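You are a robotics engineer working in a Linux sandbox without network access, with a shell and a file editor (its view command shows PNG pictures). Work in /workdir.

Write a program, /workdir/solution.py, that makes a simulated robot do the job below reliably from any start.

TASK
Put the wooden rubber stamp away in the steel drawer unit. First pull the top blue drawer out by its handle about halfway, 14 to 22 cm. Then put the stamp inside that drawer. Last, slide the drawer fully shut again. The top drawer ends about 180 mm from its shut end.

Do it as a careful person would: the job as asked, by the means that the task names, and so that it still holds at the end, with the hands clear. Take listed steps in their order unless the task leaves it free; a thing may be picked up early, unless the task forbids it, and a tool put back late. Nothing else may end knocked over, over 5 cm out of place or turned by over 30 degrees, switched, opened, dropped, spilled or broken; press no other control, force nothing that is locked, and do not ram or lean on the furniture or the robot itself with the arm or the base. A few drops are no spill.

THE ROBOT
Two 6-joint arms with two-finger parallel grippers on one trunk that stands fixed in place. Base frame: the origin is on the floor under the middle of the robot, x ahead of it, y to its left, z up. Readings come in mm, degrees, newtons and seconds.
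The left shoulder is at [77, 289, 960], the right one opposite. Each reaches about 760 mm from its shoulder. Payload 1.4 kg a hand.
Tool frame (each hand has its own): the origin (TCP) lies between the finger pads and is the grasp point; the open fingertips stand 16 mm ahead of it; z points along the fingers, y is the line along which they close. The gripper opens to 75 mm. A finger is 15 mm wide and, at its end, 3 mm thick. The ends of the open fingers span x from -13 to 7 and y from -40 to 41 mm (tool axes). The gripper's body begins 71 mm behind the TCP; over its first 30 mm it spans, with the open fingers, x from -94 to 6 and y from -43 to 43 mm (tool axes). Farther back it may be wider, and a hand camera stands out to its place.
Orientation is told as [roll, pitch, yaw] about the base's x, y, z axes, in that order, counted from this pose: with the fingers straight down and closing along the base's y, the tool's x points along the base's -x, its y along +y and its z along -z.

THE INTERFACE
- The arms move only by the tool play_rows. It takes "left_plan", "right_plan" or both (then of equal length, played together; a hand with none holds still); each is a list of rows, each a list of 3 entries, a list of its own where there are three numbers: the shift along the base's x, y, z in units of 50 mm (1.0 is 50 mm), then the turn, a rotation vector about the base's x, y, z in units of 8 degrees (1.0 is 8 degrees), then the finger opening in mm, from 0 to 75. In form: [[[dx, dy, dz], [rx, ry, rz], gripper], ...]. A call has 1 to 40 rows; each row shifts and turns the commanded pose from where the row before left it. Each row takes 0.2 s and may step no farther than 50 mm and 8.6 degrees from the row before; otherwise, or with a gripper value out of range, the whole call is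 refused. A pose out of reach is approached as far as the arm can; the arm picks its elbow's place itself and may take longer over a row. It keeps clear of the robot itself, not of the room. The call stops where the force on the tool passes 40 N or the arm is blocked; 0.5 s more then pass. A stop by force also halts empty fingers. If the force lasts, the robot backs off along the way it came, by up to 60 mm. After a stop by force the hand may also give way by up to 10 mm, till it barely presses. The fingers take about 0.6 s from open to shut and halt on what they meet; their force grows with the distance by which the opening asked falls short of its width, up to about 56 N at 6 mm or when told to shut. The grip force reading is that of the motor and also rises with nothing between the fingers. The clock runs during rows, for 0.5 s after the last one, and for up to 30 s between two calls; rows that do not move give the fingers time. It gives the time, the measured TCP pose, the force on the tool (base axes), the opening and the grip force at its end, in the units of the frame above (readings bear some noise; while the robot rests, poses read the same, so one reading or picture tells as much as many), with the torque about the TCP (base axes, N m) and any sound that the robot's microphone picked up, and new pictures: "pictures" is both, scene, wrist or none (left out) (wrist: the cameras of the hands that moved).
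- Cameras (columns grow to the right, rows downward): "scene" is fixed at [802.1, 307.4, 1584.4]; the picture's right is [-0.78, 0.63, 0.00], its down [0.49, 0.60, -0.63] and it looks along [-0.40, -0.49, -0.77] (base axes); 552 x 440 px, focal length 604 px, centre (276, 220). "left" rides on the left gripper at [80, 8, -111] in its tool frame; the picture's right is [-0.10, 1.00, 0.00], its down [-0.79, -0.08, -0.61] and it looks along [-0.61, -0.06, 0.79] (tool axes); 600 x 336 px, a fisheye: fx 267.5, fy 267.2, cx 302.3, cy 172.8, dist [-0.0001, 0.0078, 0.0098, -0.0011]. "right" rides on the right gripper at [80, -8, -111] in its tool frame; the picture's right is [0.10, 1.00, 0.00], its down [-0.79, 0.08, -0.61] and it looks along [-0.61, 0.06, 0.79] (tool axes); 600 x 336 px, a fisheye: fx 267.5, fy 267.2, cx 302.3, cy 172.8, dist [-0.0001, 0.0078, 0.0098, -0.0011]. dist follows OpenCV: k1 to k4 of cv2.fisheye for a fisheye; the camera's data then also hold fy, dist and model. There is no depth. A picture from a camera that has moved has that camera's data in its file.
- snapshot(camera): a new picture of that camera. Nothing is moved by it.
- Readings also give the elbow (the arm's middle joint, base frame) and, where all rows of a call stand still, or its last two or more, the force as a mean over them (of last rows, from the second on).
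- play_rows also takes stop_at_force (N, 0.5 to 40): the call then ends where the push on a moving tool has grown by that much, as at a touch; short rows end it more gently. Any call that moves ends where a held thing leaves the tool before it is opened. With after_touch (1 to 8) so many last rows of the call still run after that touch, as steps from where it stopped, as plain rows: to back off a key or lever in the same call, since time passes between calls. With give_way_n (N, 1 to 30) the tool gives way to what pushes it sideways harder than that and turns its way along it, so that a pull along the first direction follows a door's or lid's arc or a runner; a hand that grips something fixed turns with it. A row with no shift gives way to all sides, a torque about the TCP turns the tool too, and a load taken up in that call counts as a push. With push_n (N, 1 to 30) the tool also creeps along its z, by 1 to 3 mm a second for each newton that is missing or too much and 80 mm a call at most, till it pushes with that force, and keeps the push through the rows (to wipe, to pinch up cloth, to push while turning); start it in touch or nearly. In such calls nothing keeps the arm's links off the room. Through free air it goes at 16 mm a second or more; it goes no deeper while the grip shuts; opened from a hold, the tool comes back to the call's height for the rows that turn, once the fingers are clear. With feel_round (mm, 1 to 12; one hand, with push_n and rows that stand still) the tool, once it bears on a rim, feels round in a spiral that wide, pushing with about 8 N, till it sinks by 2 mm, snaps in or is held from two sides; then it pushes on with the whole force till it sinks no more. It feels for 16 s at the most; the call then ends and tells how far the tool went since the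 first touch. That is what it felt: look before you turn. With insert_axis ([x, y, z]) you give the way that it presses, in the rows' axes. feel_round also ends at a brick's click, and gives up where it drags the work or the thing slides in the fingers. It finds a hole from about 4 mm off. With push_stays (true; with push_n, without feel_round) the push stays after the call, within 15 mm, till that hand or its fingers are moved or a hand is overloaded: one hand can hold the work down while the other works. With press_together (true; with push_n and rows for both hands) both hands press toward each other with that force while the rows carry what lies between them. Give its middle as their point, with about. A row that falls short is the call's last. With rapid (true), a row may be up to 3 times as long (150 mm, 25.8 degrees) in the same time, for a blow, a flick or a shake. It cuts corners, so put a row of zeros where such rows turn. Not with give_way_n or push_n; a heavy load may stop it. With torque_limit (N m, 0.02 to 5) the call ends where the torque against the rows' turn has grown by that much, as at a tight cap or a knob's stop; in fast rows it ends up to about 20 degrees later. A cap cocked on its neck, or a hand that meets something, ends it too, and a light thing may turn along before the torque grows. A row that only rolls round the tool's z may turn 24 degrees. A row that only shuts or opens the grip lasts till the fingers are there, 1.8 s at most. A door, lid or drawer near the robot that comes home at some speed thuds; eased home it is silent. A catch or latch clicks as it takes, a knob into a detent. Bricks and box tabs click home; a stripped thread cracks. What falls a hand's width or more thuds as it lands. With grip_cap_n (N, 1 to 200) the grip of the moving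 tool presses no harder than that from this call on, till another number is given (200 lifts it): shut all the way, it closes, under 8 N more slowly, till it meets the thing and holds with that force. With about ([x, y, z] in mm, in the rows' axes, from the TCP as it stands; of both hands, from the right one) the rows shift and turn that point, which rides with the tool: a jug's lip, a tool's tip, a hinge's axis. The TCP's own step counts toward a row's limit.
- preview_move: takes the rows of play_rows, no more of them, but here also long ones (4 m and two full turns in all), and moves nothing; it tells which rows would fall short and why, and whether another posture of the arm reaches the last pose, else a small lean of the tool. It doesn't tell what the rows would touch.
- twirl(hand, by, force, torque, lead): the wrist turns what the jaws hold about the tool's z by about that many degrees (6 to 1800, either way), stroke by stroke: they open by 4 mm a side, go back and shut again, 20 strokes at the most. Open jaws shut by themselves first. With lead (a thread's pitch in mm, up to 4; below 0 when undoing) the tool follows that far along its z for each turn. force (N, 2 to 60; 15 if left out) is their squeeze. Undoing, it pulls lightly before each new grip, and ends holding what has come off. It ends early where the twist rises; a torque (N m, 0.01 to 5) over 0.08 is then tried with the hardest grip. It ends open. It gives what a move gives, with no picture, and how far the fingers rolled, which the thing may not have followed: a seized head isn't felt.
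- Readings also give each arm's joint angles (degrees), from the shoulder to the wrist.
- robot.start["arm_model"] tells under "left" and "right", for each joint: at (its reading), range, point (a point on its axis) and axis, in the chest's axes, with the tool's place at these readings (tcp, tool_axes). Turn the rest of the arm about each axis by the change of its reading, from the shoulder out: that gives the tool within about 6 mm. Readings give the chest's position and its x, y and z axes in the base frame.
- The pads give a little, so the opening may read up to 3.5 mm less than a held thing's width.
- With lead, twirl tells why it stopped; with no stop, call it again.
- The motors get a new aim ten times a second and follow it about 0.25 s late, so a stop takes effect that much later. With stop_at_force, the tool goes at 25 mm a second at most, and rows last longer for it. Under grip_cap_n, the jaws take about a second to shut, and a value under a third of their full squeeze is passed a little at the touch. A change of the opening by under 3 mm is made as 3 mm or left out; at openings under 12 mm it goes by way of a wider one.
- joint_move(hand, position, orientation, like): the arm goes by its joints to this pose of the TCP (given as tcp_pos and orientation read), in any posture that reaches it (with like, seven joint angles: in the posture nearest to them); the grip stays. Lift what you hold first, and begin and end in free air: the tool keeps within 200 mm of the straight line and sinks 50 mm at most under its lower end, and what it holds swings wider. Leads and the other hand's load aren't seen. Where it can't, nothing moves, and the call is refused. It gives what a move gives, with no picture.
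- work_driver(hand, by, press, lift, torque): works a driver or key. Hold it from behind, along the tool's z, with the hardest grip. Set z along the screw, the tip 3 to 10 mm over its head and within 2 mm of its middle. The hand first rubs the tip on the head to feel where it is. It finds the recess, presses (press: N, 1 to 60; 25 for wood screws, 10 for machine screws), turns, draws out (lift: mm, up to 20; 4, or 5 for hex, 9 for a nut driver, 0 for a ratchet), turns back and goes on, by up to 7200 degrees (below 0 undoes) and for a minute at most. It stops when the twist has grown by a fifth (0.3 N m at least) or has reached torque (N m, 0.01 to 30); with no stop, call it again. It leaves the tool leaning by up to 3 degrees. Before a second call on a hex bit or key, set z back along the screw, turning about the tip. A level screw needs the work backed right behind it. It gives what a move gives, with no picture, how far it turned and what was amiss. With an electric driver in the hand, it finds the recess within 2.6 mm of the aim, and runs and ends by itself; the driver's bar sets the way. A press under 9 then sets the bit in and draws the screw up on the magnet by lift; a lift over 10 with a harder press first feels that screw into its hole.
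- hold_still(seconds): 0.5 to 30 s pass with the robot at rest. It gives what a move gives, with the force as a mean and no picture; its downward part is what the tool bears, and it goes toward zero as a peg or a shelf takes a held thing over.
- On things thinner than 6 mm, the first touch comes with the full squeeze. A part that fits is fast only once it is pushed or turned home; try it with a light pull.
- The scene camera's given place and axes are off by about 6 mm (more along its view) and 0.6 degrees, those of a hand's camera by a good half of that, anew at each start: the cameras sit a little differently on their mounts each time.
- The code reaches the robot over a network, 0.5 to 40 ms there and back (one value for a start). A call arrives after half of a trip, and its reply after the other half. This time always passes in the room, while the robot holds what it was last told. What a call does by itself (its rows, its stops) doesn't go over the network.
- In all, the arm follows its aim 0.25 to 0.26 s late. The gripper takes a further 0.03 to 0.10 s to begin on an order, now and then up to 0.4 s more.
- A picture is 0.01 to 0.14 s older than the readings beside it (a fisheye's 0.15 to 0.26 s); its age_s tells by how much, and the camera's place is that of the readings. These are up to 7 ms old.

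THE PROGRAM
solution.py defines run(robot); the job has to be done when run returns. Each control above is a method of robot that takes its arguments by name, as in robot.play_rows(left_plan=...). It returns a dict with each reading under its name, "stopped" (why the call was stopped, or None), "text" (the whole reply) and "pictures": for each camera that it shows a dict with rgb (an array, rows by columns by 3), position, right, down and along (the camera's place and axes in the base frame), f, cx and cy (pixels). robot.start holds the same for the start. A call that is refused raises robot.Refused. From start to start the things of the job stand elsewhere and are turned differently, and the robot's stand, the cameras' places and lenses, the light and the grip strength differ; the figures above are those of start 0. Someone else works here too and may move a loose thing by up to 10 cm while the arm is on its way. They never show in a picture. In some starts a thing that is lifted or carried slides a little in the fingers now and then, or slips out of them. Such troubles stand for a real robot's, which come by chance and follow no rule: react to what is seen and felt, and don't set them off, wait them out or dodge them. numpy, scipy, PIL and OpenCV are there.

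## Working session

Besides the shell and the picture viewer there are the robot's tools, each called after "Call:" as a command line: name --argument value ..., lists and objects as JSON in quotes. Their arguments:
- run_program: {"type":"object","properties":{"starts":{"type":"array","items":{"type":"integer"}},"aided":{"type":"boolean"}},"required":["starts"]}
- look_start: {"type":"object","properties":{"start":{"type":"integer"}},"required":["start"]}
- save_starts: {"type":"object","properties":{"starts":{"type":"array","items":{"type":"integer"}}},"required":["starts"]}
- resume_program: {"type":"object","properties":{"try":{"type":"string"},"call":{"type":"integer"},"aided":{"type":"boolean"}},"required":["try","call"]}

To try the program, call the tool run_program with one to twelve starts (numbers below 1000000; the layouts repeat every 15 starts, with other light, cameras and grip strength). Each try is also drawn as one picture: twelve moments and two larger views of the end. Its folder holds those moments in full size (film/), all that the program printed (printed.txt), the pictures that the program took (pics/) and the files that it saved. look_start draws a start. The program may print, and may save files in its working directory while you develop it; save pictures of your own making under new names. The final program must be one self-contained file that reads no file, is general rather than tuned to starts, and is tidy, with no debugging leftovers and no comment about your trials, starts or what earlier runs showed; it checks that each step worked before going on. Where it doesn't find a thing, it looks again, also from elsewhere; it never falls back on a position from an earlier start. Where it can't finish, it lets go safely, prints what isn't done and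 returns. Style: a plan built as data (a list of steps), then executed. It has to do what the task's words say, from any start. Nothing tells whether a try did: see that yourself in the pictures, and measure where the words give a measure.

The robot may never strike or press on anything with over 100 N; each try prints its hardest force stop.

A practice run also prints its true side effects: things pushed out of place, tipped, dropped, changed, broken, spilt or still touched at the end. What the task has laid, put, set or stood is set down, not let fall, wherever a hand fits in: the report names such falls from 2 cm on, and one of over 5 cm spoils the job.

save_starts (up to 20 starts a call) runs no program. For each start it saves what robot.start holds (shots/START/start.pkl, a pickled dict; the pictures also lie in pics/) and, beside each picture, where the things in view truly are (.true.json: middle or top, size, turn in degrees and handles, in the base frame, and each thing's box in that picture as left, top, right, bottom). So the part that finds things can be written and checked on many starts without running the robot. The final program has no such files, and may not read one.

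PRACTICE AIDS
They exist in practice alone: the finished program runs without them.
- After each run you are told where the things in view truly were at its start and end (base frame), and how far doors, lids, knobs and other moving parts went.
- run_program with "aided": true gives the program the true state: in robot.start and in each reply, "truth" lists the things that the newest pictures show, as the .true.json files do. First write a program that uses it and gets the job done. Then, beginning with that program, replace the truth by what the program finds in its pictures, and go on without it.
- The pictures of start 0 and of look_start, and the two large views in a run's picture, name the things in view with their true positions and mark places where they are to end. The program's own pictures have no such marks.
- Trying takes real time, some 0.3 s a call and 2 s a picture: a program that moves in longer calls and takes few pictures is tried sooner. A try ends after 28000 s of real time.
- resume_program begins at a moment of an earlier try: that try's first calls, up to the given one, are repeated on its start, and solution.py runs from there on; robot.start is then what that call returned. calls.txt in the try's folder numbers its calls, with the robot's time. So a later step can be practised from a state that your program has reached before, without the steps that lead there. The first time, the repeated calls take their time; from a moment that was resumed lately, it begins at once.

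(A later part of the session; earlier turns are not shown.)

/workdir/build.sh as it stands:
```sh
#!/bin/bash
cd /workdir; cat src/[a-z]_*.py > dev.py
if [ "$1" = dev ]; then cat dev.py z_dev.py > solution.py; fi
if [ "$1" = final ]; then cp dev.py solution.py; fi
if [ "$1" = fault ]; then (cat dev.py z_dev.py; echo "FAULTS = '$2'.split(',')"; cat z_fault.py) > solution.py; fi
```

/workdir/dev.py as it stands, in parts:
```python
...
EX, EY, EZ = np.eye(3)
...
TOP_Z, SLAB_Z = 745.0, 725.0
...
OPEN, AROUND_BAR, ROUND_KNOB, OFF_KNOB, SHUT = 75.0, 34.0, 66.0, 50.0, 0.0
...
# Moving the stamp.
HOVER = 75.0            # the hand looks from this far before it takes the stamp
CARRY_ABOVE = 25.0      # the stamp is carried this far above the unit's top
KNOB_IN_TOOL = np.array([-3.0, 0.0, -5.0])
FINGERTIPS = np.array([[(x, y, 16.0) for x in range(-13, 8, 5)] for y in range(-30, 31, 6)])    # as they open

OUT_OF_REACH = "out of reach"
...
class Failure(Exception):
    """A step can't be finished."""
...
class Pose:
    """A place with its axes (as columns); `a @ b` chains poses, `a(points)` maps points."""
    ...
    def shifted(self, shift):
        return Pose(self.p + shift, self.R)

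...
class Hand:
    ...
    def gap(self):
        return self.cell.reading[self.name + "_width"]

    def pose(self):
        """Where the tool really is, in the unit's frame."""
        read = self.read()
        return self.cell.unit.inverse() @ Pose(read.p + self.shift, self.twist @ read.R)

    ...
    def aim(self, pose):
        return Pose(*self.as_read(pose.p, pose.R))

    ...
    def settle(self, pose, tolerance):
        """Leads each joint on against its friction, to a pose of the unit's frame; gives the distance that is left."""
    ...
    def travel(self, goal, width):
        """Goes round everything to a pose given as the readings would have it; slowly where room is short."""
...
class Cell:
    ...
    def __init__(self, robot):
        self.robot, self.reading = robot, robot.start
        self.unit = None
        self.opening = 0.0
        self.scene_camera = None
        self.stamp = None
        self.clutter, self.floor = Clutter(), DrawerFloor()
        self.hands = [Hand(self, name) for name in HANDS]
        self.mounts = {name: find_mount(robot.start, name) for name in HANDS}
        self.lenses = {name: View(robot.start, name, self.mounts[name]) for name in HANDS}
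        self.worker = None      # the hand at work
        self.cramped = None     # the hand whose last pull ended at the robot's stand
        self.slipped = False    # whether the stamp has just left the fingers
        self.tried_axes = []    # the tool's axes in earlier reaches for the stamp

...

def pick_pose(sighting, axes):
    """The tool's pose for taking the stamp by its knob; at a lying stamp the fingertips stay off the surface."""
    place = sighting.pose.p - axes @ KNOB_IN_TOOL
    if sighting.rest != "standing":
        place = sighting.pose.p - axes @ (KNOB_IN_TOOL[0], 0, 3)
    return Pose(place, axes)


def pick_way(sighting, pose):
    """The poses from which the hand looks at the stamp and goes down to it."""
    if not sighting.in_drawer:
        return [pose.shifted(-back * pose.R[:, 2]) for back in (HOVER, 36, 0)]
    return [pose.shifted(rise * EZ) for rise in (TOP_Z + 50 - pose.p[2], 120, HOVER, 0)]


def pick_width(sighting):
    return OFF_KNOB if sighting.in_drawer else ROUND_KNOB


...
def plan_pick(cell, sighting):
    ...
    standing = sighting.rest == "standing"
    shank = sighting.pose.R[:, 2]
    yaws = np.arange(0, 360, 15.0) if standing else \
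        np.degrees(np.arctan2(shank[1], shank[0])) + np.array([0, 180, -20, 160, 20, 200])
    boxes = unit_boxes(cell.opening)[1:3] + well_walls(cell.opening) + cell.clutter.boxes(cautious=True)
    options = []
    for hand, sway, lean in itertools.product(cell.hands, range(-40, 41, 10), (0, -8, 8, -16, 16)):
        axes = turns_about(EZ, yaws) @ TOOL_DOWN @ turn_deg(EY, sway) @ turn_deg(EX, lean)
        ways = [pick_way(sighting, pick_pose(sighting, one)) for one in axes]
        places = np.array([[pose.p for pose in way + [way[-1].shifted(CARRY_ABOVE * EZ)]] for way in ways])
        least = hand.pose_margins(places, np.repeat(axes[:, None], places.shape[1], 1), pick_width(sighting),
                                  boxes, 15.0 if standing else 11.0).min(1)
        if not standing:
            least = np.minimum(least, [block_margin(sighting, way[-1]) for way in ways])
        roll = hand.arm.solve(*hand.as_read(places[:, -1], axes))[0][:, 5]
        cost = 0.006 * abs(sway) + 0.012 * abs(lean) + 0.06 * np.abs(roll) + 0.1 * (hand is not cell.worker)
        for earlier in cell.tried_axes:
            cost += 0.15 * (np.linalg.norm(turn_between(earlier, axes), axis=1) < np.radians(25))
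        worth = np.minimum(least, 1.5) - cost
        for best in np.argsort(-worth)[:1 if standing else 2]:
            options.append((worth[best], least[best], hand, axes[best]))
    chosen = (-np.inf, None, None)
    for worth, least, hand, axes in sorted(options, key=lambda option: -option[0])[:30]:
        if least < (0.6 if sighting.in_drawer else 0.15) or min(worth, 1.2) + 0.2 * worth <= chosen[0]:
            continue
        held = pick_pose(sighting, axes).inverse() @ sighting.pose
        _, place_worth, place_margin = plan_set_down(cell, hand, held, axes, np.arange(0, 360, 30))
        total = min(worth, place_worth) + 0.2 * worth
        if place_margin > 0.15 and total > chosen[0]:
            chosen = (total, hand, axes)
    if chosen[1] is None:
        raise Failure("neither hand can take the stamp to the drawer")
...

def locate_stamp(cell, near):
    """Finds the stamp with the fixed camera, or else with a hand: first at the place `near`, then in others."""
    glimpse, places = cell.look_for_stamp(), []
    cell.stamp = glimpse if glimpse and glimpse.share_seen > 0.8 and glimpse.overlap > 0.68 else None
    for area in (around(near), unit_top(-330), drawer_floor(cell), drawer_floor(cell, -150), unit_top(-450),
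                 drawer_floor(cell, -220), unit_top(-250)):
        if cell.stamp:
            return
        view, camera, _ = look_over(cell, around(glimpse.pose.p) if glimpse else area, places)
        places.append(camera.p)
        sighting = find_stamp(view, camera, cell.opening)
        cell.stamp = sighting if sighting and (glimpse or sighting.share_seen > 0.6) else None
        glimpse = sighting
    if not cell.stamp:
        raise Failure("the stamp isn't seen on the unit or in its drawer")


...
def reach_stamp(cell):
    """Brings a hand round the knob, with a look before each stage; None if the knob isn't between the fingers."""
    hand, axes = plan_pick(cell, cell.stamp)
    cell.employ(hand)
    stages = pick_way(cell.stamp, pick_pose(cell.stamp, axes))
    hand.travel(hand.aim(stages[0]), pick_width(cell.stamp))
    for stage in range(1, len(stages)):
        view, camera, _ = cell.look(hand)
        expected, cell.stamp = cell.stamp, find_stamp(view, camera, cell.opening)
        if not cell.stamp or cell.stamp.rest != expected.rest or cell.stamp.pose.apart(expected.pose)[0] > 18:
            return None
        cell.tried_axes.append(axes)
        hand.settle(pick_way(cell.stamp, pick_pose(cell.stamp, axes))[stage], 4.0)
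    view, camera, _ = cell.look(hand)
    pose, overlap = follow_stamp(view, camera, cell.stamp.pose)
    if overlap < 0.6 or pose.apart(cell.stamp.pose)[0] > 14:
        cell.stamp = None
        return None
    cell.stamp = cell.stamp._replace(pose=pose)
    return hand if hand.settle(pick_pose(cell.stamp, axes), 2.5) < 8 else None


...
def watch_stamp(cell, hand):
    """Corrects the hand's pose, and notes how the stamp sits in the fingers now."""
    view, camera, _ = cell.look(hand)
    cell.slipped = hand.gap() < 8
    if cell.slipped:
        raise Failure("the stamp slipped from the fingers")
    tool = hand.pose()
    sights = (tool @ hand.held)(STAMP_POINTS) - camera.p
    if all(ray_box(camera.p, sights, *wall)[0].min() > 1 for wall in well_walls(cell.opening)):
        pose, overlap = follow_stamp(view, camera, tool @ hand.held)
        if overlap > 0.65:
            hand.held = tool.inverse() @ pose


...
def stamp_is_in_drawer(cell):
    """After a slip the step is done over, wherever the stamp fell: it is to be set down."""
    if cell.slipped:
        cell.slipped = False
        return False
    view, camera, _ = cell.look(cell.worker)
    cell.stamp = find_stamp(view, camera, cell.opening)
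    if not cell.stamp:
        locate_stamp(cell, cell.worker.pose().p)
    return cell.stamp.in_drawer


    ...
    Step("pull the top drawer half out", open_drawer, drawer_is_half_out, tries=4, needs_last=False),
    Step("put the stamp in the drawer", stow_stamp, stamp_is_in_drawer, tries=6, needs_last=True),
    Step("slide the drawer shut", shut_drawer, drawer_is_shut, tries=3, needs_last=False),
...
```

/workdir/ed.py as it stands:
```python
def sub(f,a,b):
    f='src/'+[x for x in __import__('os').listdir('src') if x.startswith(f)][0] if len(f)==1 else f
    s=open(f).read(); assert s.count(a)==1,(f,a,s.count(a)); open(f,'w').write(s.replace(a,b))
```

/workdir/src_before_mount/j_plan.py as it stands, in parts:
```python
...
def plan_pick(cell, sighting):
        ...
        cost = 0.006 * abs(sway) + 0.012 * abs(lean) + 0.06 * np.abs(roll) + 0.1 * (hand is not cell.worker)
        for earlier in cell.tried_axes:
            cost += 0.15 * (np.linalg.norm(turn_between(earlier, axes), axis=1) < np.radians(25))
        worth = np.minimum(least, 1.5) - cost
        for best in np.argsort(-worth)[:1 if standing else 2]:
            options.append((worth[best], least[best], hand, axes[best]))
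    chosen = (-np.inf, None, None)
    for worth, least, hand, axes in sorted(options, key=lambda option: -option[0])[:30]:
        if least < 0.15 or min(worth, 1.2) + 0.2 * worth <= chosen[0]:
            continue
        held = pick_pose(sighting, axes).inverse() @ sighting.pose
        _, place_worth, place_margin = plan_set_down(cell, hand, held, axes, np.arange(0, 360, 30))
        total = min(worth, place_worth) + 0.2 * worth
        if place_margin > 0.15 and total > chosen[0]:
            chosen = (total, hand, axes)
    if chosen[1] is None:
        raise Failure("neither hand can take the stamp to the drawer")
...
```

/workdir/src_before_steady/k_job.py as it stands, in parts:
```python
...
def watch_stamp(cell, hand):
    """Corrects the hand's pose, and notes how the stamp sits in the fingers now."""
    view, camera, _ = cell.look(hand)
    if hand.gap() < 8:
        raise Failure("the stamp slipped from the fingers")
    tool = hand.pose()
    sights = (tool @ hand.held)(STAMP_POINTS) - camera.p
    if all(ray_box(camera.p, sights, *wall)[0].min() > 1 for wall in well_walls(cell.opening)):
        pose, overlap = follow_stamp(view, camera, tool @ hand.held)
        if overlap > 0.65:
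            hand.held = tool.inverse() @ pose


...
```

```bash
cd /workdir && cat > p6.py <<'E'
from ed import sub
sub('i','''        self.slipped = False    # whether the stamp has just left the fingers
''','')
sub('k','''    cell.slipped = hand.gap() < 8
    if cell.slipped:
''','''    if hand.gap() < 8:
''')
sub('k','''    """After a slip the step is done over, wherever the stamp fell: it is to be set down."""
    if cell.slipped:
        cell.slipped = False
        return False
''','')
sub('k','''            locate_stamp(cell, near)
        near = cell.stamp.pose.p
''','''            locate_stamp(cell, near)
        if cell.stamp.in_drawer:
            raise Failure("the stamp is in the drawer already")
        near = cell.stamp.pose.p
''')
sub('k','''    stages = pick_way(cell.stamp, pick_pose(cell.stamp, axes))
    hand.travel(hand.aim(stages[0]), pick_width(cell.stamp))
    for stage in range(1, len(stages)):
''','''    hand.travel(hand.aim(pick_pose(cell.stamp, axes, PICK_STAGES[0])), ROUND_KNOB)
    for back in PICK_STAGES[1:]:
''')
sub('k','''        cell.tried_axes.append(axes)
        hand.settle(pick_way(cell.stamp, pick_pose(cell.stamp, axes))[stage], 4.0)
''','''        cell.tried_axes.append(axes)
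        hand.settle(pick_pose(cell.stamp, axes, back), 4.0)
''')
sub('a','''HOVER = 75.0            # the hand looks from this far before it takes the stamp
''','''PICK_STAGES = (75, 36, 0)       # the hand looks from these distances before it takes the stamp
''')
sub('j','''def pick_pose(sighting, axes):
    """The tool's pose for taking the stamp by its knob; at a lying stamp the fingertips stay off the surface."""
    place = sighting.pose.p - axes @ KNOB_IN_TOOL
    if sighting.rest != "standing":
        place = sighting.pose.p - axes @ (KNOB_IN_TOOL[0], 0, 3)
    return Pose(place, axes)


def pick_way(sighting, pose):
    """The poses from which the hand looks at the stamp and goes down to it."""
    if not sighting.in_drawer:
        return [pose.shifted(-back * pose.R[:, 2]) for back in (HOVER, 36, 0)]
    return [pose.shifted(rise * EZ) for rise in (TOP_Z + 50 - pose.p[2], 120, HOVER, 0)]


def pick_width(sighting):
    return OFF_KNOB if sighting.in_drawer else ROUND_KNOB
''','''def pick_pose(sighting, axes, back=0.0):
    """The tool's pose for taking the stamp by its knob, or `back` mm short of it."""
    knob = KNOB_IN_TOOL if sighting.rest == "standing" else LYING_KNOB_IN_TOOL
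    return Pose(sighting.pose.p - axes @ (knob + back * EZ), axes)
''')
sub('a','''KNOB_IN_TOOL = np.array([-3.0, 0.0, -5.0])
''','''KNOB_IN_TOOL = np.array([-3.0, 0.0, -5.0])
LYING_KNOB_IN_TOOL = np.array([-3.0, 0.0, 3.0])     # so that the fingertips stay off the surface
''')
sub('j','''        ways = [pick_way(sighting, pick_pose(sighting, one)) for one in axes]
''','''        ways = [[pick_pose(sighting, one, back) for back in PICK_STAGES] for one in axes]
''')
sub('j','''np.repeat(axes[:, None], places.shape[1], 1), pick_width(sighting),
                                  boxes,''','''np.repeat(axes[:, None], places.shape[1], 1), ROUND_KNOB,
                                  boxes,''')
sub('j','''        if least < (0.6 if sighting.in_drawer else 0.15) or min''','''        if least < 0.15 or min''')
sub('k','stamp_is_in_drawer, tries=6','stamp_is_in_drawer, tries=5')
E
python p6.py && ./build.sh dev && grep -n "HOVER\|pick_way\|pick_width\|slipped" dev.py; sed -n '/^def reach_stamp/,/^def holds_knob/p' dev.py; OMP_NUM_THREADS=1 timeout 550 python sim.py 8 9 10 11 12 14 2>&1 | tail -12
```

```text
1601:        raise Failure("the handle slipped from the fingers")
1722:        raise Failure("the stamp slipped from the fingers")
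def reach_stamp(cell):
    """Brings a hand round the knob, with a look before each stage; None if the knob isn't between the fingers."""
    hand, axes = plan_pick(cell, cell.stamp)
    cell.employ(hand)
    hand.travel(hand.aim(pick_pose(cell.stamp, axes, PICK_STAGES[0])), ROUND_KNOB)
    for back in PICK_STAGES[1:]:
        view, camera, _ = cell.look(hand)
        expected, cell.stamp = cell.stamp, find_stamp(view, camera, cell.opening)
        if not cell.stamp or cell.stamp.rest != expected.rest or cell.stamp.pose.apart(expected.pose)[0] > 18:
            return None
        cell.tried_axes.append(axes)
        hand.settle(pick_pose(cell.stamp, axes, back), 4.0)
    view, camera, _ = cell.look(hand)
    pose, overlap = follow_stamp(view, camera, cell.stamp.pose)
    if overlap < 0.6 or pose.apart(cell.stamp.pose)[0] > 14:
        cell.stamp = None
        return None
    cell.stamp = cell.stamp._replace(pose=pose)
    return hand if hand.settle(pick_pose(cell.stamp, axes), 2.5) < 8 else None


def take_stamp(cell):
    """Grips the stamp by its knob; gives the hand that holds it."""
    near = cell.stamp.pose.p if cell.stamp else unit_top(-330).mean(0)
    cell.stamp = None
    for _ in range(5):
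        if not cell.stamp:
            locate_stamp(cell, near)
        if cell.stamp.in_drawer:
            raise Failure("the stamp is in the drawer already")
        near = cell.stamp.pose.p
        hand = reach_stamp(cell)
        if hand:
            hand.grip(SHUT)
            if holds_knob(hand):
                hand.held, hand.trail = hand.pose().inverse() @ cell.stamp.pose, []
                return hand
            cell.stamp = None
        back_off(cell, cell.worker)
    raise Failure("the stamp couldn't be gripped")


def holds_knob(hand):
   push right 1.0 8.0 0.0 -35.0 19.0 0.0 [  0. 632.]
8 [0 0] standing None OK op 179 t 111 cpu 7 [ 43. 130. 607.] {}
   push right 1.0 16.0 -20.0 0.0 19.0 0.0 [  0. 632.]
9 [0 0] standing None OK op 179 t 109 cpu 13 [ 43. 130. 607.] {}
   push right 1.0 10.0 -20.0 -35.0 19.0 0.0 [  0. 632.]
10 [0 0] standing None OK op 179 t 107 cpu 8 [ 43. 130. 607.] {('shut', 'stand'): (11, 'right')}
   push right 1.0 24.0 0.0 -35.0 19.0 0.0 [  0. 632.]
11 [0 0] standing None OK op 179 t 101 cpu 7 [ 43. -70. 607.] {}
   push left -1.0 6.0 -20.0 -35.0 19.0 0.0 [  0. 632.]
12 [0 0] standing None OK op 179 t 113 cpu 5 [ 27. 130. 607.] {('open', 'unit'): (9, (2, 42, [-2.0, 1.0, 630.0])), ('shut', 'unit'): (10, (2, 33, [185.0, -34.0, 627.0]))}
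   push right 1.0 24.0 -20.0 -35.0 19.0 0.0 [  0. 632.]
14 [0 0] standing None OK op 179 t 107 cpu 7 [ 59. 120. 607.] {}
```

```bash
cd /workdir && ./build.sh fault topple,topple,slip_lift,moved,slip_low,slip_carry
```

```text
(no output)
```

Call:
run_program --starts '[15,22,6,31,32,34,35,38,39,40,42,43]' --aided true

```text
start 15: the program ran to its end; ended at 168 s after 83 calls; force stops 0; side effects: none; picture: runs/032_start15/film.png
truly, at the start (base frame, mm): top drawer middle [528.0, -203.0, 593.0], slid to 0.0 (shut 0.0, open 360.0); rubber stamp middle [583.0, -106.0, 784.0], turned -62.0 degrees; red reject tray middle [678.0, -411.0, 780.0], turned -135.0 degrees
truly, at the end (base frame, mm): top drawer middle [528.0, -203.0, 593.0], slid to -0.0 (shut 0.0, open 360.0); rubber stamp middle [429.0, -285.0, 584.0], turned -119.0 degrees; red reject tray middle [678.0, -411.0, 780.0], turned -135.0 degrees
truly, parts that move: top drawer slides from 0 (shut) to 360 (open) mm: 0 at the start, 0 to 180.5 on the way, -0 at the end; middle drawer slides from 0 (shut) to 360 (open) mm: 0 at the start, 0 to 0 on the way, 0 at the end; spray bottle trigger turns from 0 (shut) to 20 (open) degrees: -0 at the start, -0 to -0 on the way, -0 at the end; kitchen scale tare button slides from 0 (shut) to 2 (open) mm: -0 at the start, -0 to -0 on the way, -0 at the end
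fault: slip_lift
The stamp is in the top drawer, and the drawer is shut.

start 22: the program ran to its end; ended at 153 s after 79 calls; force stops 0; side effects: none; picture: runs/032_start22/film.png
truly, at the start (base frame, mm): top drawer middle [563.0, -167.0, 593.0], slid to 0.0 (shut 0.0, open 360.0); rubber stamp middle [485.0, -170.0, 784.0], turned 28.0 degrees
truly, at the end (base frame, mm): top drawer middle [563.0, -167.0, 593.0], slid to -0.0 (shut 0.0, open 360.0); rubber stamp middle [446.0, -223.0, 584.0], turned 55.0 degrees
truly, parts that move: top drawer slides from 0 (shut) to 360 (open) mm: 0 at the start, 0 to 181.5 on the way, -0 at the end; middle drawer slides from 0 (shut) to 360 (open) mm: 0 at the start, 0 to 0 on the way, 0 at the end; spray bottle trigger turns from 0 (shut) to 20 (open) degrees: -0 at the start, -0 to -0 on the way, -0 at the end
fault: slip_lift
The stamp is in the top drawer, and the drawer is shut.

start 6: the program ran to its end; ended at 196 s after 109 calls; force stops 0; side effects: none; picture: runs/032_start6/film.png
truly, at the start (base frame, mm): top drawer middle [567.0, 80.0, 593.0], slid to 0.0 (shut 0.0, open 360.0); rubber stamp middle [491.0, -40.0, 784.0], turned 155.0 degrees; spray bottle trigger middle [693.0, 255.0, 970.0], turned to -0.0 degrees (shut 0.0, open 20.0); spray bottle middle [729.0, 255.0, 880.0], turned 0.0 degrees; red reject tray middle [720.0, 80.0, 780.0], turned -90.0 degrees
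truly, at the end (base frame, mm): top drawer middle [567.0, 80.0, 593.0], slid to -0.0 (shut 0.0, open 360.0); spray bottle trigger middle [693.0, 255.0, 970.0], turned to -0.0 degrees (shut 0.0, open 20.0)
truly, parts that move: top drawer slides from 0 (shut) to 360 (open) mm: 0 at the start, 0 to 163.6 on the way, -0 at the end; spray bottle trigger turns from 0 (shut) to 20 (open) degrees: -0 at the start, -0 to -0 on the way, -0 at the end; middle drawer slides from 0 (shut) to 360 (open) mm: 0 at the start, 0 to 0 on the way, 0 at the end
fault: moved
The stamp is in the top drawer, and the drawer is shut.

start 31: the program ran to its end; ended at 155 s after 91 calls; force stops 0; side effects: none; picture: runs/032_start31/film.png
truly, at the start (base frame, mm): top drawer middle [617.0, 30.0, 593.0], slid to 0.0 (shut 0.0, open 360.0); rubber stamp middle [584.0, -84.0, 784.0], turned 114.0 degrees; spray bottle trigger middle [737.0, 205.0, 970.0], turned to -0.0 degrees (shut 0.0, open 20.0); spray bottle middle [774.0, 205.0, 880.0], turned 0.0 degrees; red reject tray middle [764.0, 30.0, 780.0], turned -90.0 degrees
truly, at the end (base frame, mm): top drawer middle [617.0, 30.0, 593.0], slid to -0.0 (shut 0.0, open 360.0)
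truly, parts that move: top drawer slides from 0 (shut) to 360 (open) mm: 0 at the start, 0 to 177.5 on the way, -0 at the end; spray bottle trigger turns from 0 (shut) to 20 (open) degrees: -0 at the start, -0 to -0 on the way, -0 at the end; middle drawer slides from 0 (shut) to 360 (open) mm: 0 at the start, 0 to 0 on the way, 0 at the end
fault: moved
The stamp is in the top drawer, and the drawer is shut.

start 32: the program ran to its end; ended at 196 s after 118 calls; force stops 0; side effects: none; picture: runs/032_start32/film.png
truly, at the start (base frame, mm): top drawer middle [556.0, 104.0, 593.0], slid to 0.0 (shut 0.0, open 360.0); rubber stamp middle [621.0, 198.0, 784.0], turned -60.0 degrees; kitchen scale tare button middle [416.0, 480.0, 769.0], slid to -0.0 (shut 0.0, open 2.0); spray bottle trigger middle [623.0, 418.0, 970.0], turned to -0.0 degrees (shut 0.0, open 20.0); spray bottle middle [649.0, 444.0, 880.0], turned 45.0 degrees; kitchen scale middle [438.0, 580.0, 759.0], turned -45.0 degrees; red reject tray middle [765.0, 313.0, 780.0], turned -45.0 degrees
truly, at the end (base frame, mm): top drawer middle [556.0, 104.0, 593.0], slid to -0.0 (shut 0.0, open 360.0); rubber stamp middle [593.0, -22.0, 584.0], turned -75.0 degrees; kitchen scale middle [438.0, 580.0, 759.0], turned -45.0 degrees; spray bottle trigger middle [623.0, 418.0, 970.0], turned to -0.0 degrees (shut 0.0, open 20.0); ink pad middle [321.0, 711.0, 758.0], turned -45.0 degrees; spray bottle middle [649.0, 444.0, 880.0], turned 45.0 degrees; belt stop button middle [568.0, 724.0, 813.0], slid to -0.0 (shut 0.0, open 4.0); belt start button middle [528.0, 763.0, 813.0], slid to -0.0 (shut 0.0, open 4.0); belt speed dial middle [621.0, 686.0, 819.0], turned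 to 0.0 degrees (shut 0.0, open 180.0)
truly, parts that move: top drawer slides from 0 (shut) to 360 (open) mm: 0 at the start, 0 to 180.8 on the way, -0 at the end; kitchen scale tare button slides from 0 (shut) to 2 (open) mm: -0 at the start, -0 to -0 on the way, -0 at the end; spray bottle trigger turns from 0 (shut) to 20 (open) degrees: -0 at the start, -0 to -0 on the way, -0 at the end; belt stop button slides from 0 (shut) to 4 (open) mm: -0 at the start, -0 to -0 on the way, -0 at the end; belt start button slides from 0 (shut) to 4 (open) mm: -0 at the start, -0 to -0 on the way, -0 at the end; belt speed dial turns from 0 (shut) to 180 (open) degrees: 0 at the start, 0 to 0 on the way, 0 at the end; middle drawer slides from 0 (shut) to 360 (open) mm: 0 at the start, 0 to 0 on the way, 0 at the end
fault: slip_carry
put the stamp in the drawer: the stamp slipped from the fingers
The stamp is in the top drawer, and the drawer is shut.

start 34: the program ran to its end; ended at 140 s after 81 calls; force stops 0; side effects: none; picture: runs/032_start34/film.png
truly, at the start (base frame, mm): top drawer middle [280.0, -417.0, 593.0], slid to 0.0 (shut 0.0, open 360.0); rubber stamp middle [316.0, -353.0, 784.0], turned -91.0 degrees; spray bottle trigger middle [372.0, -643.0, 970.0], turned to -0.0 degrees (shut 0.0, open 20.0); spray bottle middle [372.0, -680.0, 880.0], turned -90.0 degrees; red reject tray middle [197.0, -670.0, 780.0], turned 180.0 degrees
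truly, at the end (base frame, mm): top drawer middle [280.0, -417.0, 593.0], slid to -0.0 (shut 0.0, open 360.0); rubber stamp middle [288.0, -368.0, 595.0], turned 88.0 degrees; spray bottle trigger middle [372.0, -643.0, 970.0], turned to -0.0 degrees (shut 0.0, open 20.0); spray bottle middle [372.0, -680.0, 880.0], turned -90.0 degrees; red reject tray middle [197.0, -670.0, 780.0], turned 180.0 degrees
truly, parts that move: top drawer slides from 0 (shut) to 360 (open) mm: 0 at the start, 0 to 180.8 on the way, -0 at the end; spray bottle trigger turns from 0 (shut) to 20 (open) degrees: -0 at the start, -0 to -0 on the way, -0 at the end; kitchen scale tare button slides from 0 (shut) to 2 (open) mm: -0 at the start, -0 to -0 on the way, -0 at the end; middle drawer slides from 0 (shut) to 360 (open) mm: 0 at the start, 0 to 0 on the way, 0 at the end
fault: moved
The stamp is in the top drawer, and the drawer is shut.

start 35: the program ran to its end; ended at 146 s after 80 calls; force stops 0; side effects: stamp was dropped, not set down; rubber stamp was let fall 6 cm into its place; picture: runs/032_start35/film.png
truly, at the start (base frame, mm): top drawer middle [528.0, -61.0, 593.0], slid to 0.0 (shut 0.0, open 360.0); rubber stamp middle [501.0, -57.0, 784.0], turned 165.0 degrees; red reject tray middle [684.0, -217.0, 780.0], turned -135.0 degrees; spray bottle trigger middle [788.0, -74.0, 970.0], turned to -0.0 degrees (shut 0.0, open 20.0)
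truly, at the end (base frame, mm): top drawer middle [528.0, -61.0, 593.0], slid to -0.0 (shut 0.0, open 360.0)
truly, parts that move: top drawer slides from 0 (shut) to 360 (open) mm: 0 at the start, 0 to 182.2 on the way, -0 at the end; spray bottle trigger turns from 0 (shut) to 20 (open) degrees: -0 at the start, -0 to -0 on the way, -0 at the end; middle drawer slides from 0 (shut) to 360 (open) mm: 0 at the start, 0 to 0 on the way, 0 at the end; kitchen scale tare button slides from 0 (shut) to 2 (open) mm: -0 at the start, -0 to -0 on the way, -0 at the end
fault: slip_low
put the stamp in the drawer: the stamp slipped from the fingers
The stamp is in the top drawer, and the drawer is shut.

start 38: the program ran to its end; ended at 199 s after 109 calls; force stops 0; side effects: none; picture: runs/032_start38/film.png
truly, at the start (base frame, mm): top drawer middle [528.0, -203.0, 593.0], slid to 0.0 (shut 0.0, open 360.0); rubber stamp middle [619.0, -179.0, 784.0], turned 143.0 degrees
truly, at the end (base frame, mm): top drawer middle [528.0, -203.0, 593.0], slid to -0.0 (shut 0.0, open 360.0)
truly, parts that move: top drawer slides from 0 (shut) to 360 (open) mm: 0 at the start, 0 to 181 on the way, -0 at the end; middle drawer slides from 0 (shut) to 360 (open) mm: 0 at the start, 0 to 0 on the way, 0 at the end; spray bottle trigger turns from 0 (shut) to 20 (open) degrees: -0 at the start, -0 to -0 on the way, -0 at the end; kitchen scale tare button slides from 0 (shut) to 2 (open) mm: -0 at the start, -0 to -0 on the way, -0 at the end
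fault: slip_lift
put the stamp in the drawer: the stamp slipped from the fingers
The stamp is in the top drawer, and the drawer is shut.

start 39: the program ran to its end; ended at 195 s after 113 calls; force stops 0; side effects: none; picture: runs/032_start39/film.png
truly, at the start (base frame, mm): top drawer middle [563.0, -97.0, 593.0], slid to 0.0 (shut 0.0, open 360.0); rubber stamp middle [585.0, -229.0, 784.0], turned 77.0 degrees; red reject tray middle [654.0, -364.0, 780.0], turned -135.0 degrees; spray bottle trigger middle [759.0, -221.0, 970.0], turned to -0.0 degrees (shut 0.0, open 20.0); spray bottle middle [785.0, -247.0, 880.0], turned -45.0 degrees
truly, at the end (base frame, mm): top drawer middle [563.0, -97.0, 593.0], slid to -0.0 (shut 0.0, open 360.0); rubber stamp middle [443.0, -157.0, 584.0], turned 128.0 degrees; red reject tray middle [654.0, -364.0, 780.0], turned -135.0 degrees
truly, parts that move: top drawer slides from 0 (shut) to 360 (open) mm: 0 at the start, 0 to 182.2 on the way, -0 at the end; spray bottle trigger turns from 0 (shut) to 20 (open) degrees: -0 at the start, -0 to -0 on the way, -0 at the end; middle drawer slides from 0 (shut) to 360 (open) mm: 0 at the start, 0 to 0 on the way, 0 at the end; kitchen scale tare button slides from 0 (shut) to 2 (open) mm: -0 at the start, -0 to -0 on the way, -0 at the end
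fault: slip_lift
put the stamp in the drawer: the stamp slipped from the fingers
The stamp is in the top drawer, and the drawer is shut.

start 40: the program ran to its end; ended at 192 s after 113 calls; force stops 0; side effects: none; picture: runs/032_start40/film.png
truly, at the start (base frame, mm): top drawer middle [528.0, -132.0, 593.0], slid to 0.0 (shut 0.0, open 360.0); rubber stamp middle [381.0, -121.0, 784.0], turned -124.0 degrees; red reject tray middle [658.0, -361.0, 780.0], turned -135.0 degrees; spray bottle trigger middle [762.0, -218.0, 970.0], turned to -0.0 degrees (shut 0.0, open 20.0); spray bottle middle [788.0, -244.0, 880.0], turned -45.0 degrees
truly, at the end (base frame, mm): top drawer middle [528.0, -132.0, 593.0], slid to -0.0 (shut 0.0, open 360.0); rubber stamp middle [518.0, -81.0, 565.0], turned -39.0 degrees; red reject tray middle [658.0, -361.0, 780.0], turned -135.0 degrees
truly, parts that move: top drawer slides from 0 (shut) to 360 (open) mm: 0 at the start, 0 to 181.7 on the way, -0 at the end; spray bottle trigger turns from 0 (shut) to 20 (open) degrees: -0 at the start, -0 to -0 on the way, -0 at the end; middle drawer slides from 0 (shut) to 360 (open) mm: 0 at the start, 0 to 0 on the way, 0 at the end
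fault: topple
put the stamp in the drawer: the stamp slipped from the fingers
The stamp is in the top drawer, and the drawer is shut.

start 42: the program ran to its end; ended at 167 s after 94 calls; force stops 0; side effects: none; picture: runs/032_start42/film.png
truly, at the start (base frame, mm): top drawer middle [493.0, -167.0, 593.0], slid to 0.0 (shut 0.0, open 360.0); rubber stamp middle [349.0, -171.0, 784.0], turned -17.0 degrees; spray bottle trigger middle [711.0, -269.0, 970.0], turned to -0.0 degrees (shut 0.0, open 20.0); red reject tray middle [607.0, -412.0, 780.0], turned -135.0 degrees; spray bottle middle [737.0, -295.0, 880.0], turned -45.0 degrees
truly, at the end (base frame, mm): top drawer middle [493.0, -167.0, 593.0], slid to -0.0 (shut 0.0, open 360.0); rubber stamp middle [400.0, -220.0, 584.0], turned -3.0 degrees; red reject tray middle [607.0, -412.0, 780.0], turned -135.0 degrees; spray bottle trigger middle [711.0, -269.0, 970.0], turned to -0.0 degrees (shut 0.0, open 20.0)
truly, parts that move: top drawer slides from 0 (shut) to 360 (open) mm: 0 at the start, 0 to 182.7 on the way, -0 at the end; spray bottle trigger turns from 0 (shut) to 20 (open) degrees: -0 at the start, -0 to -0 on the way, -0 at the end; middle drawer slides from 0 (shut) to 360 (open) mm: 0 at the start, 0 to 0 on the way, 0 at the end
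fault: slip_lift
The stamp is in the top drawer, and the drawer is shut.

start 43: the program ran to its end; ended at 215 s after 134 calls; force stops 0; side effects: none; picture: runs/032_start43/film.png
truly, at the start (base frame, mm): top drawer middle [617.0, -70.0, 593.0], slid to 0.0 (shut 0.0, open 360.0); rubber stamp middle [621.0, -100.0, 784.0], turned -95.0 degrees
truly, at the end (base frame, mm): top drawer middle [617.0, -70.0, 593.0], slid to -0.0 (shut 0.0, open 360.0)
truly, parts that move: top drawer slides from 0 (shut) to 360 (open) mm: 0 at the start, 0 to 182 on the way, -0 at the end; middle drawer slides from 0 (shut) to 360 (open) mm: 0 at the start, 0 to 0 on the way, 0 at the end; spray bottle trigger turns from 0 (shut) to 20 (open) degrees: -0 at the start, -0 to -0 on the way, -0 at the end; kitchen scale tare button slides from 0 (shut) to 2 (open) mm: -0 at the start, -0 to -0 on the way, -0 at the end
fault: topple
put the stamp in the drawer: the stamp slipped from the fingers
The stamp is in the top drawer, and the drawer is shut.
```

```bash
cd /workdir && for s in 15 42; do awk '/FAULT/{p=1} /plan_push/{p=0} p' runs/032_start$s/trace.txt | grep -vE "route|LOOK" | cut -c1-160; done; grep -c -E "leant|thud" runs/032*/trace.txt;  grep -E "leant|thud" runs/032*/trace.txt | cut -c1-220
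```

```text
  FAULT slip_lift
42 r t74.8 at [-147.7 -102.2  831.1] lag [ 1.8  3.5 -7.7] 1.0d F [ 1.5  1.2 -1.8] w 27.4 op 180.5  
  FOLLOW [-154.9 -105.7  796.5] ov 0.87 in tool [ 7.2 -4.3 11.8] tilt 3.1 true [-154.9 -108.2  786. ] 0.1s
  plan_set_down [(array([ 19.9, 125.5, 618.8]), 'z', [-0.27, 0.0, -0.96], 'x', [0.01, 1.0, -0.0]), 1.04, 1.09] 0.1s
  plan_carry 30 0.0s
44 r t80.0 at [ 18.8 124.4 845.5] lag [-1.1 -1.2 -2.3] 0.5d F [-0.8 -3.6 -1.5] w 27.0 op 180.5  
45 r t80.7 at [ 18.8 124.4 845.5] lag [-1.1 -1.2 -2.3] 0.6d F [-0.4 -4.  -0.5] w 27.0 op 180.5  
  FOLLOW [  5.  128.1 796.2] ov 0.90 in tool [ 5.4 -3.9 15.5] tilt 3.6 true [  2.1 126.6 806. ] 0.0s
47 r t84.1 at [ 22.1 126.3 768. ] lag [-2.  -2.1  3.5] 0.7d F [-0.1 -0.7  1.4] w 27.0 op 180.5  
48 r t84.8 at [ 22.1 126.3 768. ] lag [-2.  -2.1  3.5] 0.7d F [0.1 0.7 1.1] w 27.0 op 180.5  
  FOLLOW [  2.7 128.3 738. ] ov 0.90 in tool [ 4.5 -3.9 18.5] tilt 3.7 true [  7.1 128.7 741. ] 0.0s
50 r t87.9 at [ 19.3 128.9 698.3] lag [-3.   0.4  2.8] 0.3d F [-0.9  1.1  1.8] w 27.0 op 180.5  
51 r t88.6 at [ 19.3 128.9 698.3] lag [-3.   0.4  2.8] 0.3d F [-1.3  1.4  1.6] w 27.0 op 180.5  
  FOLLOW [  6.8 130.2 662.9] ov 0.89 in tool [ 2.9 -3.8 20.6] tilt 2.9 true [ 12.  130.8 661. ] 0.0s
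53 r t91.4 at [ 22.  127.6 643.7] lag [0.4 1.7 2.6] 0.5d F [-0.3  1.6  3. ] w 26.6 op 180.5  
54 r t92.5 at [ 21.8 126.5 639.6] lag [0.2 0.6 2.5] 0.5d F [-0.5  2.3  1.8] w 26.6 op 180.5  
55 r t93.7 at [ 22.  126.3 635.5] lag [0.4 0.4 2.4] 0.5d F [-0.3  1.1  2.6] w 26.6 op 180.5  
56 r t94.8 at [ 22.  126.7 631.4] lag [0.4 0.8 2.3] 0.5d F [-0.3  1.6  0.6] w 26.6 op 180.5  
57 r t95.9 at [ 22.1 126.7 629.8] lag [0.5 0.8 4.7] 0.6d F [-0.5  3.7  6.1] w 26.6 op 180.5  
58 r t97.0 at [ 21.7 126.5 629.3] lag [0.1 0.6 8.2] 0.9d F [-0.1  2.9  8. ] w 26.6 op 180.4  
59 r t97.7 at [ 21.5 126.7 630.1] lag [-0.2  0.2  0.8] 0.2d F [0.2 0.5 0.8] w 26.6 op 180.4  
60 r t98.9 at [ 21.6 126.4 630. ] lag [-0.1 -0.1  0.7] 0.1d F [0.6 1.1 1.4] w 49.8 op 180.4  
61 r t102.0 at [ 21.7 131.1 801.1] lag [ 0.1  4.7 -3.8] 1.0d F [ 0.1  0.5 -2.4] w 49.8 op 180.4  
62 r t102.7 at [ 21.7 131.  801.1] lag [ 0.1  4.6 -3.8] 1.0d F [-1.4  0.3 -2.6] w 49.8 op 180.4  
  STAMP right (array([  7.2, 129.3, 581.8]), 'standing', True, 0.88, 1.0) true [ 12. 128. 584.] 0.3s
  FAULT slip_lift
39 r t70.0 at [-74.1  99.8 833.4] lag [ 0.4  1.  -4.1] 0.7d F [-1.3 -1.6  0.4] w 29.6 op 182.7  
  FOLLOW [-77.8 105.9 796.8] ov 0.85 in tool [-2.6 -6.1  4.9] tilt 4.3 true [-79.2 106.1 784. ] 0.1s
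  plan_set_down [(array([ 33.5, 109.7, 612.8]), 'z', [-0.13, 0.18, -0.98], 'x', [0.0, 0.98, 0.18]), 1.21, 1.4] 0.1s
  plan_carry 30 0.0s
41 r t73.5 at [ 30.6 110.  837.1] lag [-2.9  0.4 -4.6] 0.4d F [-0.4 -2.1 -1.9] w 29.6 op 182.7  
42 r t74.2 at [ 30.8 110.  837.1] lag [-2.8  0.4 -4.6] 0.4d F [ 0.1 -1.8 -1.9] w 29.6 op 182.7  
  FOLLOW [ 27.9 110.7 796.6] ov 0.90 in tool [-2.6 -4.7  8.5] tilt 1.9 true [ 27.6 109.6 795. ] 0.0s
44 r t77.3 at [ 35.7 110.3 760.1] lag [-0.4 -0.6  1.9] 0.7d F [-0.9  1.9  0.6] w 29.6 op 182.7  
45 r t78.1 at [ 35.7 110.3 760.1] lag [-0.4 -0.6  1.9] 0.7d F [-0.2  2.7  0.2] w 29.6 op 182.7  
  FOLLOW [ 26.2 109.8 728.1] ov 0.92 in tool [-2.7 -4.4 10.7] tilt 0.7 true [ 29.7 108.9 727. ] 0.0s
47 r t81.0 at [ 33.4 111.  691.6] lag [-0.6  1.5  0.5] 0.5d F [-1.1  3.2  1.3] w 29.6 op 182.7  
48 r t81.7 at [ 33.4 111.  691.6] lag [-0.6  1.5  0.5] 0.5d F [-0.6  2.3  0.7] w 29.6 op 182.7  
  FOLLOW [ 26.1 109.4 656.8] ov 0.93 in tool [-2.3 -2.3 13.6] tilt 2.7 true [ 30.4 109.6 657. ] 0.0s
50 r t84.6 at [ 33.5 106.7 637.7] lag [-0.7  0.1  1.6] 0.5d F [-0.7  3.7  3.7] w 29.6 op 182.7  
51 r t85.7 at [ 33.5 106.9 634.2] lag [-0.8  0.3  2.1] 0.5d F [0.7 5.2 4. ] w 29.6 op 182.7  
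52 r t86.9 at [ 33.6 105.3 630.7] lag [-0.6 -1.2  2.6] 0.6d F [-0.7  2.9  2.8] w 29.6 op 182.7  
53 r t88.0 at [ 33.7 105.4 626.7] lag [-0.5 -1.1  2.6] 0.5d F [-0.   1.8  1.9] w 29.6 op 182.7  
54 r t89.2 at [ 33.7 106.3 622.2] lag [-0.5 -0.2  2.1] 0.5d F [-1.1  2.6  1.7] w 29.6 op 182.7  
55 r t90.3 at [ 33.8 105.8 621.9] lag [-0.4 -0.7  5.8] 0.4d F [-0.9  2.8  4.6] w 29.6 op 182.7  
56 r t91.1 at [ 32.8 105.7 622.4] lag [-1.  -0.1  0.5] 0.1d F [ 1.4 -1.5 -0.2] w 29.6 op 182.7  
57 r t92.2 at [ 32.9 105.8 622.3] lag [-0.9 -0.1  0.4] 0.1d F [-0.2  0.5  0.7] w 49.8 op 182.7  
58 r t95.6 at [ 31.2 108.3 799.9] lag [-1.7  2.5 -5. ] 0.8d F [-0.4 -1.1 -1.2] w 49.8 op 182.7  
59 r t96.4 at [ 31.2 108.3 799.9] lag [-1.7  2.5 -5. ] 0.8d F [-1.  -1.3 -2.3] w 49.8 op 182.7  
  STAMP right (array([ 27.7, 104.8, 582.9]), 'standing', True, 0.91, 1.0) true [ 31.1 103.2 584. ] 0.3s
runs/032_start15/trace.txt:0
runs/032_start22/trace.txt:0
runs/032_start31/trace.txt:1
runs/032_start32/trace.txt:0
runs/032_start34/trace.txt:0
runs/032_start35/trace.txt:0
runs/032_start38/trace.txt:1
runs/032_start39/trace.txt:0
runs/032_start40/trace.txt:0
runs/032_start42/trace.txt:0
runs/032_start43/trace.txt:0
runs/032_start6/trace.txt:1
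runs/032_start31/trace.txt:86 r t142.1 at [  6.7   0.4 622.2] lag [27.9 -0.1 -0.6] 4.6d F [7.6 3.1 3.2] w 0.0 op -0.0  ['heard: thud']
runs/032_start38/trace.txt:103 l t182.3 at [ 12.4 -34.8 615.4] lag [25.8 -0.8 -7.5] 5.3d F [ 9.6 -1.   6. ] w 0.0 op -0.0  ['heard: thud']
runs/032_start6/trace.txt:103 l t178.7 at [  2.5  -0.  619. ] lag [23.1 -0.  -3.7] 3.4d F [ 7.8 -0.1  4.6] w 0.0 op -0.0  ['heard: thud']
```

```bash
cd /workdir && ls && cat build.sh && ./build.sh final && wc -l solution.py && awk 'length>120' solution.py | wc -l && python -m pyflakes solution.py 2>&1 | head
```

```text
__pycache__
build.sh
cache
cal.py
cal2.py
common.py
dbg.py
dev.py
e1.py
e10.py
e11.py
e12.py
e13.py
e2.py
e3.py
e4.py
e5.py
e6.py
e7.py
e8.py
e9.py
ed.py
f1.py
f2.py
f3.py
jl.pkl
k1.py
k2.py
kin.py
lib0.py
lk.py
m_left_a.png
m_left_b.png
m_right_a.png
m_right_b.png
m_scene_a.png
m_scene_b.png
mont.py
o1.txt
o2.txt
off.py
p1.py
p2.py
p3.py
p4.py
p5.py
p6.py
pics
plan1.py
q1.py
q10.py
q11.py
q12.py
q13.py
q14.py
q15.py
q16.py
q17.pkl
q17.py
q18.py
q19.py
q2.py
q20.py
q21.py
q22.py
q23.py
q24.py
q25.py
q26.py
q27.py
q28.py
q29.py
q3.py
q30.py
q31.py
q32.py
q33.py
q34.py
q35.py
q36.py
q37.py
q38.py
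q39.py
q4.py
q40.py
q41.py
q42.py
q43.py
q44.py
q45.py
q46.py
q47.py
q48.pkl
q48.py
q49.py
q5.py
q50.py
q51.py
q6.py
q7.py
q8.py
q9.py
r1.py
r2.py
r3.py
r4.py
r5.py
runs
shots
sim.py
sim2.py
sim3.py
sim4.py
sm.sh
solution.py
src
src_013
src_before_mount
src_before_rim
src_before_settle
src_before_steady
start0
starts.pkl
steps.pkl
t.png
t2.png
t2.py
tab.py
v1.py
z1.py
z_dev.py
z_fault.py
#!/bin/bash
cd /workdir; cat src/[a-z]_*.py > dev.py
if [ "$1" = dev ]; then cat dev.py z_dev.py > solution.py; fi
if [ "$1" = final ]; then cp dev.py solution.py; fi
if [ "$1" = fault ]; then (cat dev.py z_dev.py; echo "FAULTS = '$2'.split(',')"; cat z_fault.py) > solution.py; fi
1869 solution.py
0
python3.13: No module named pyflakes
```

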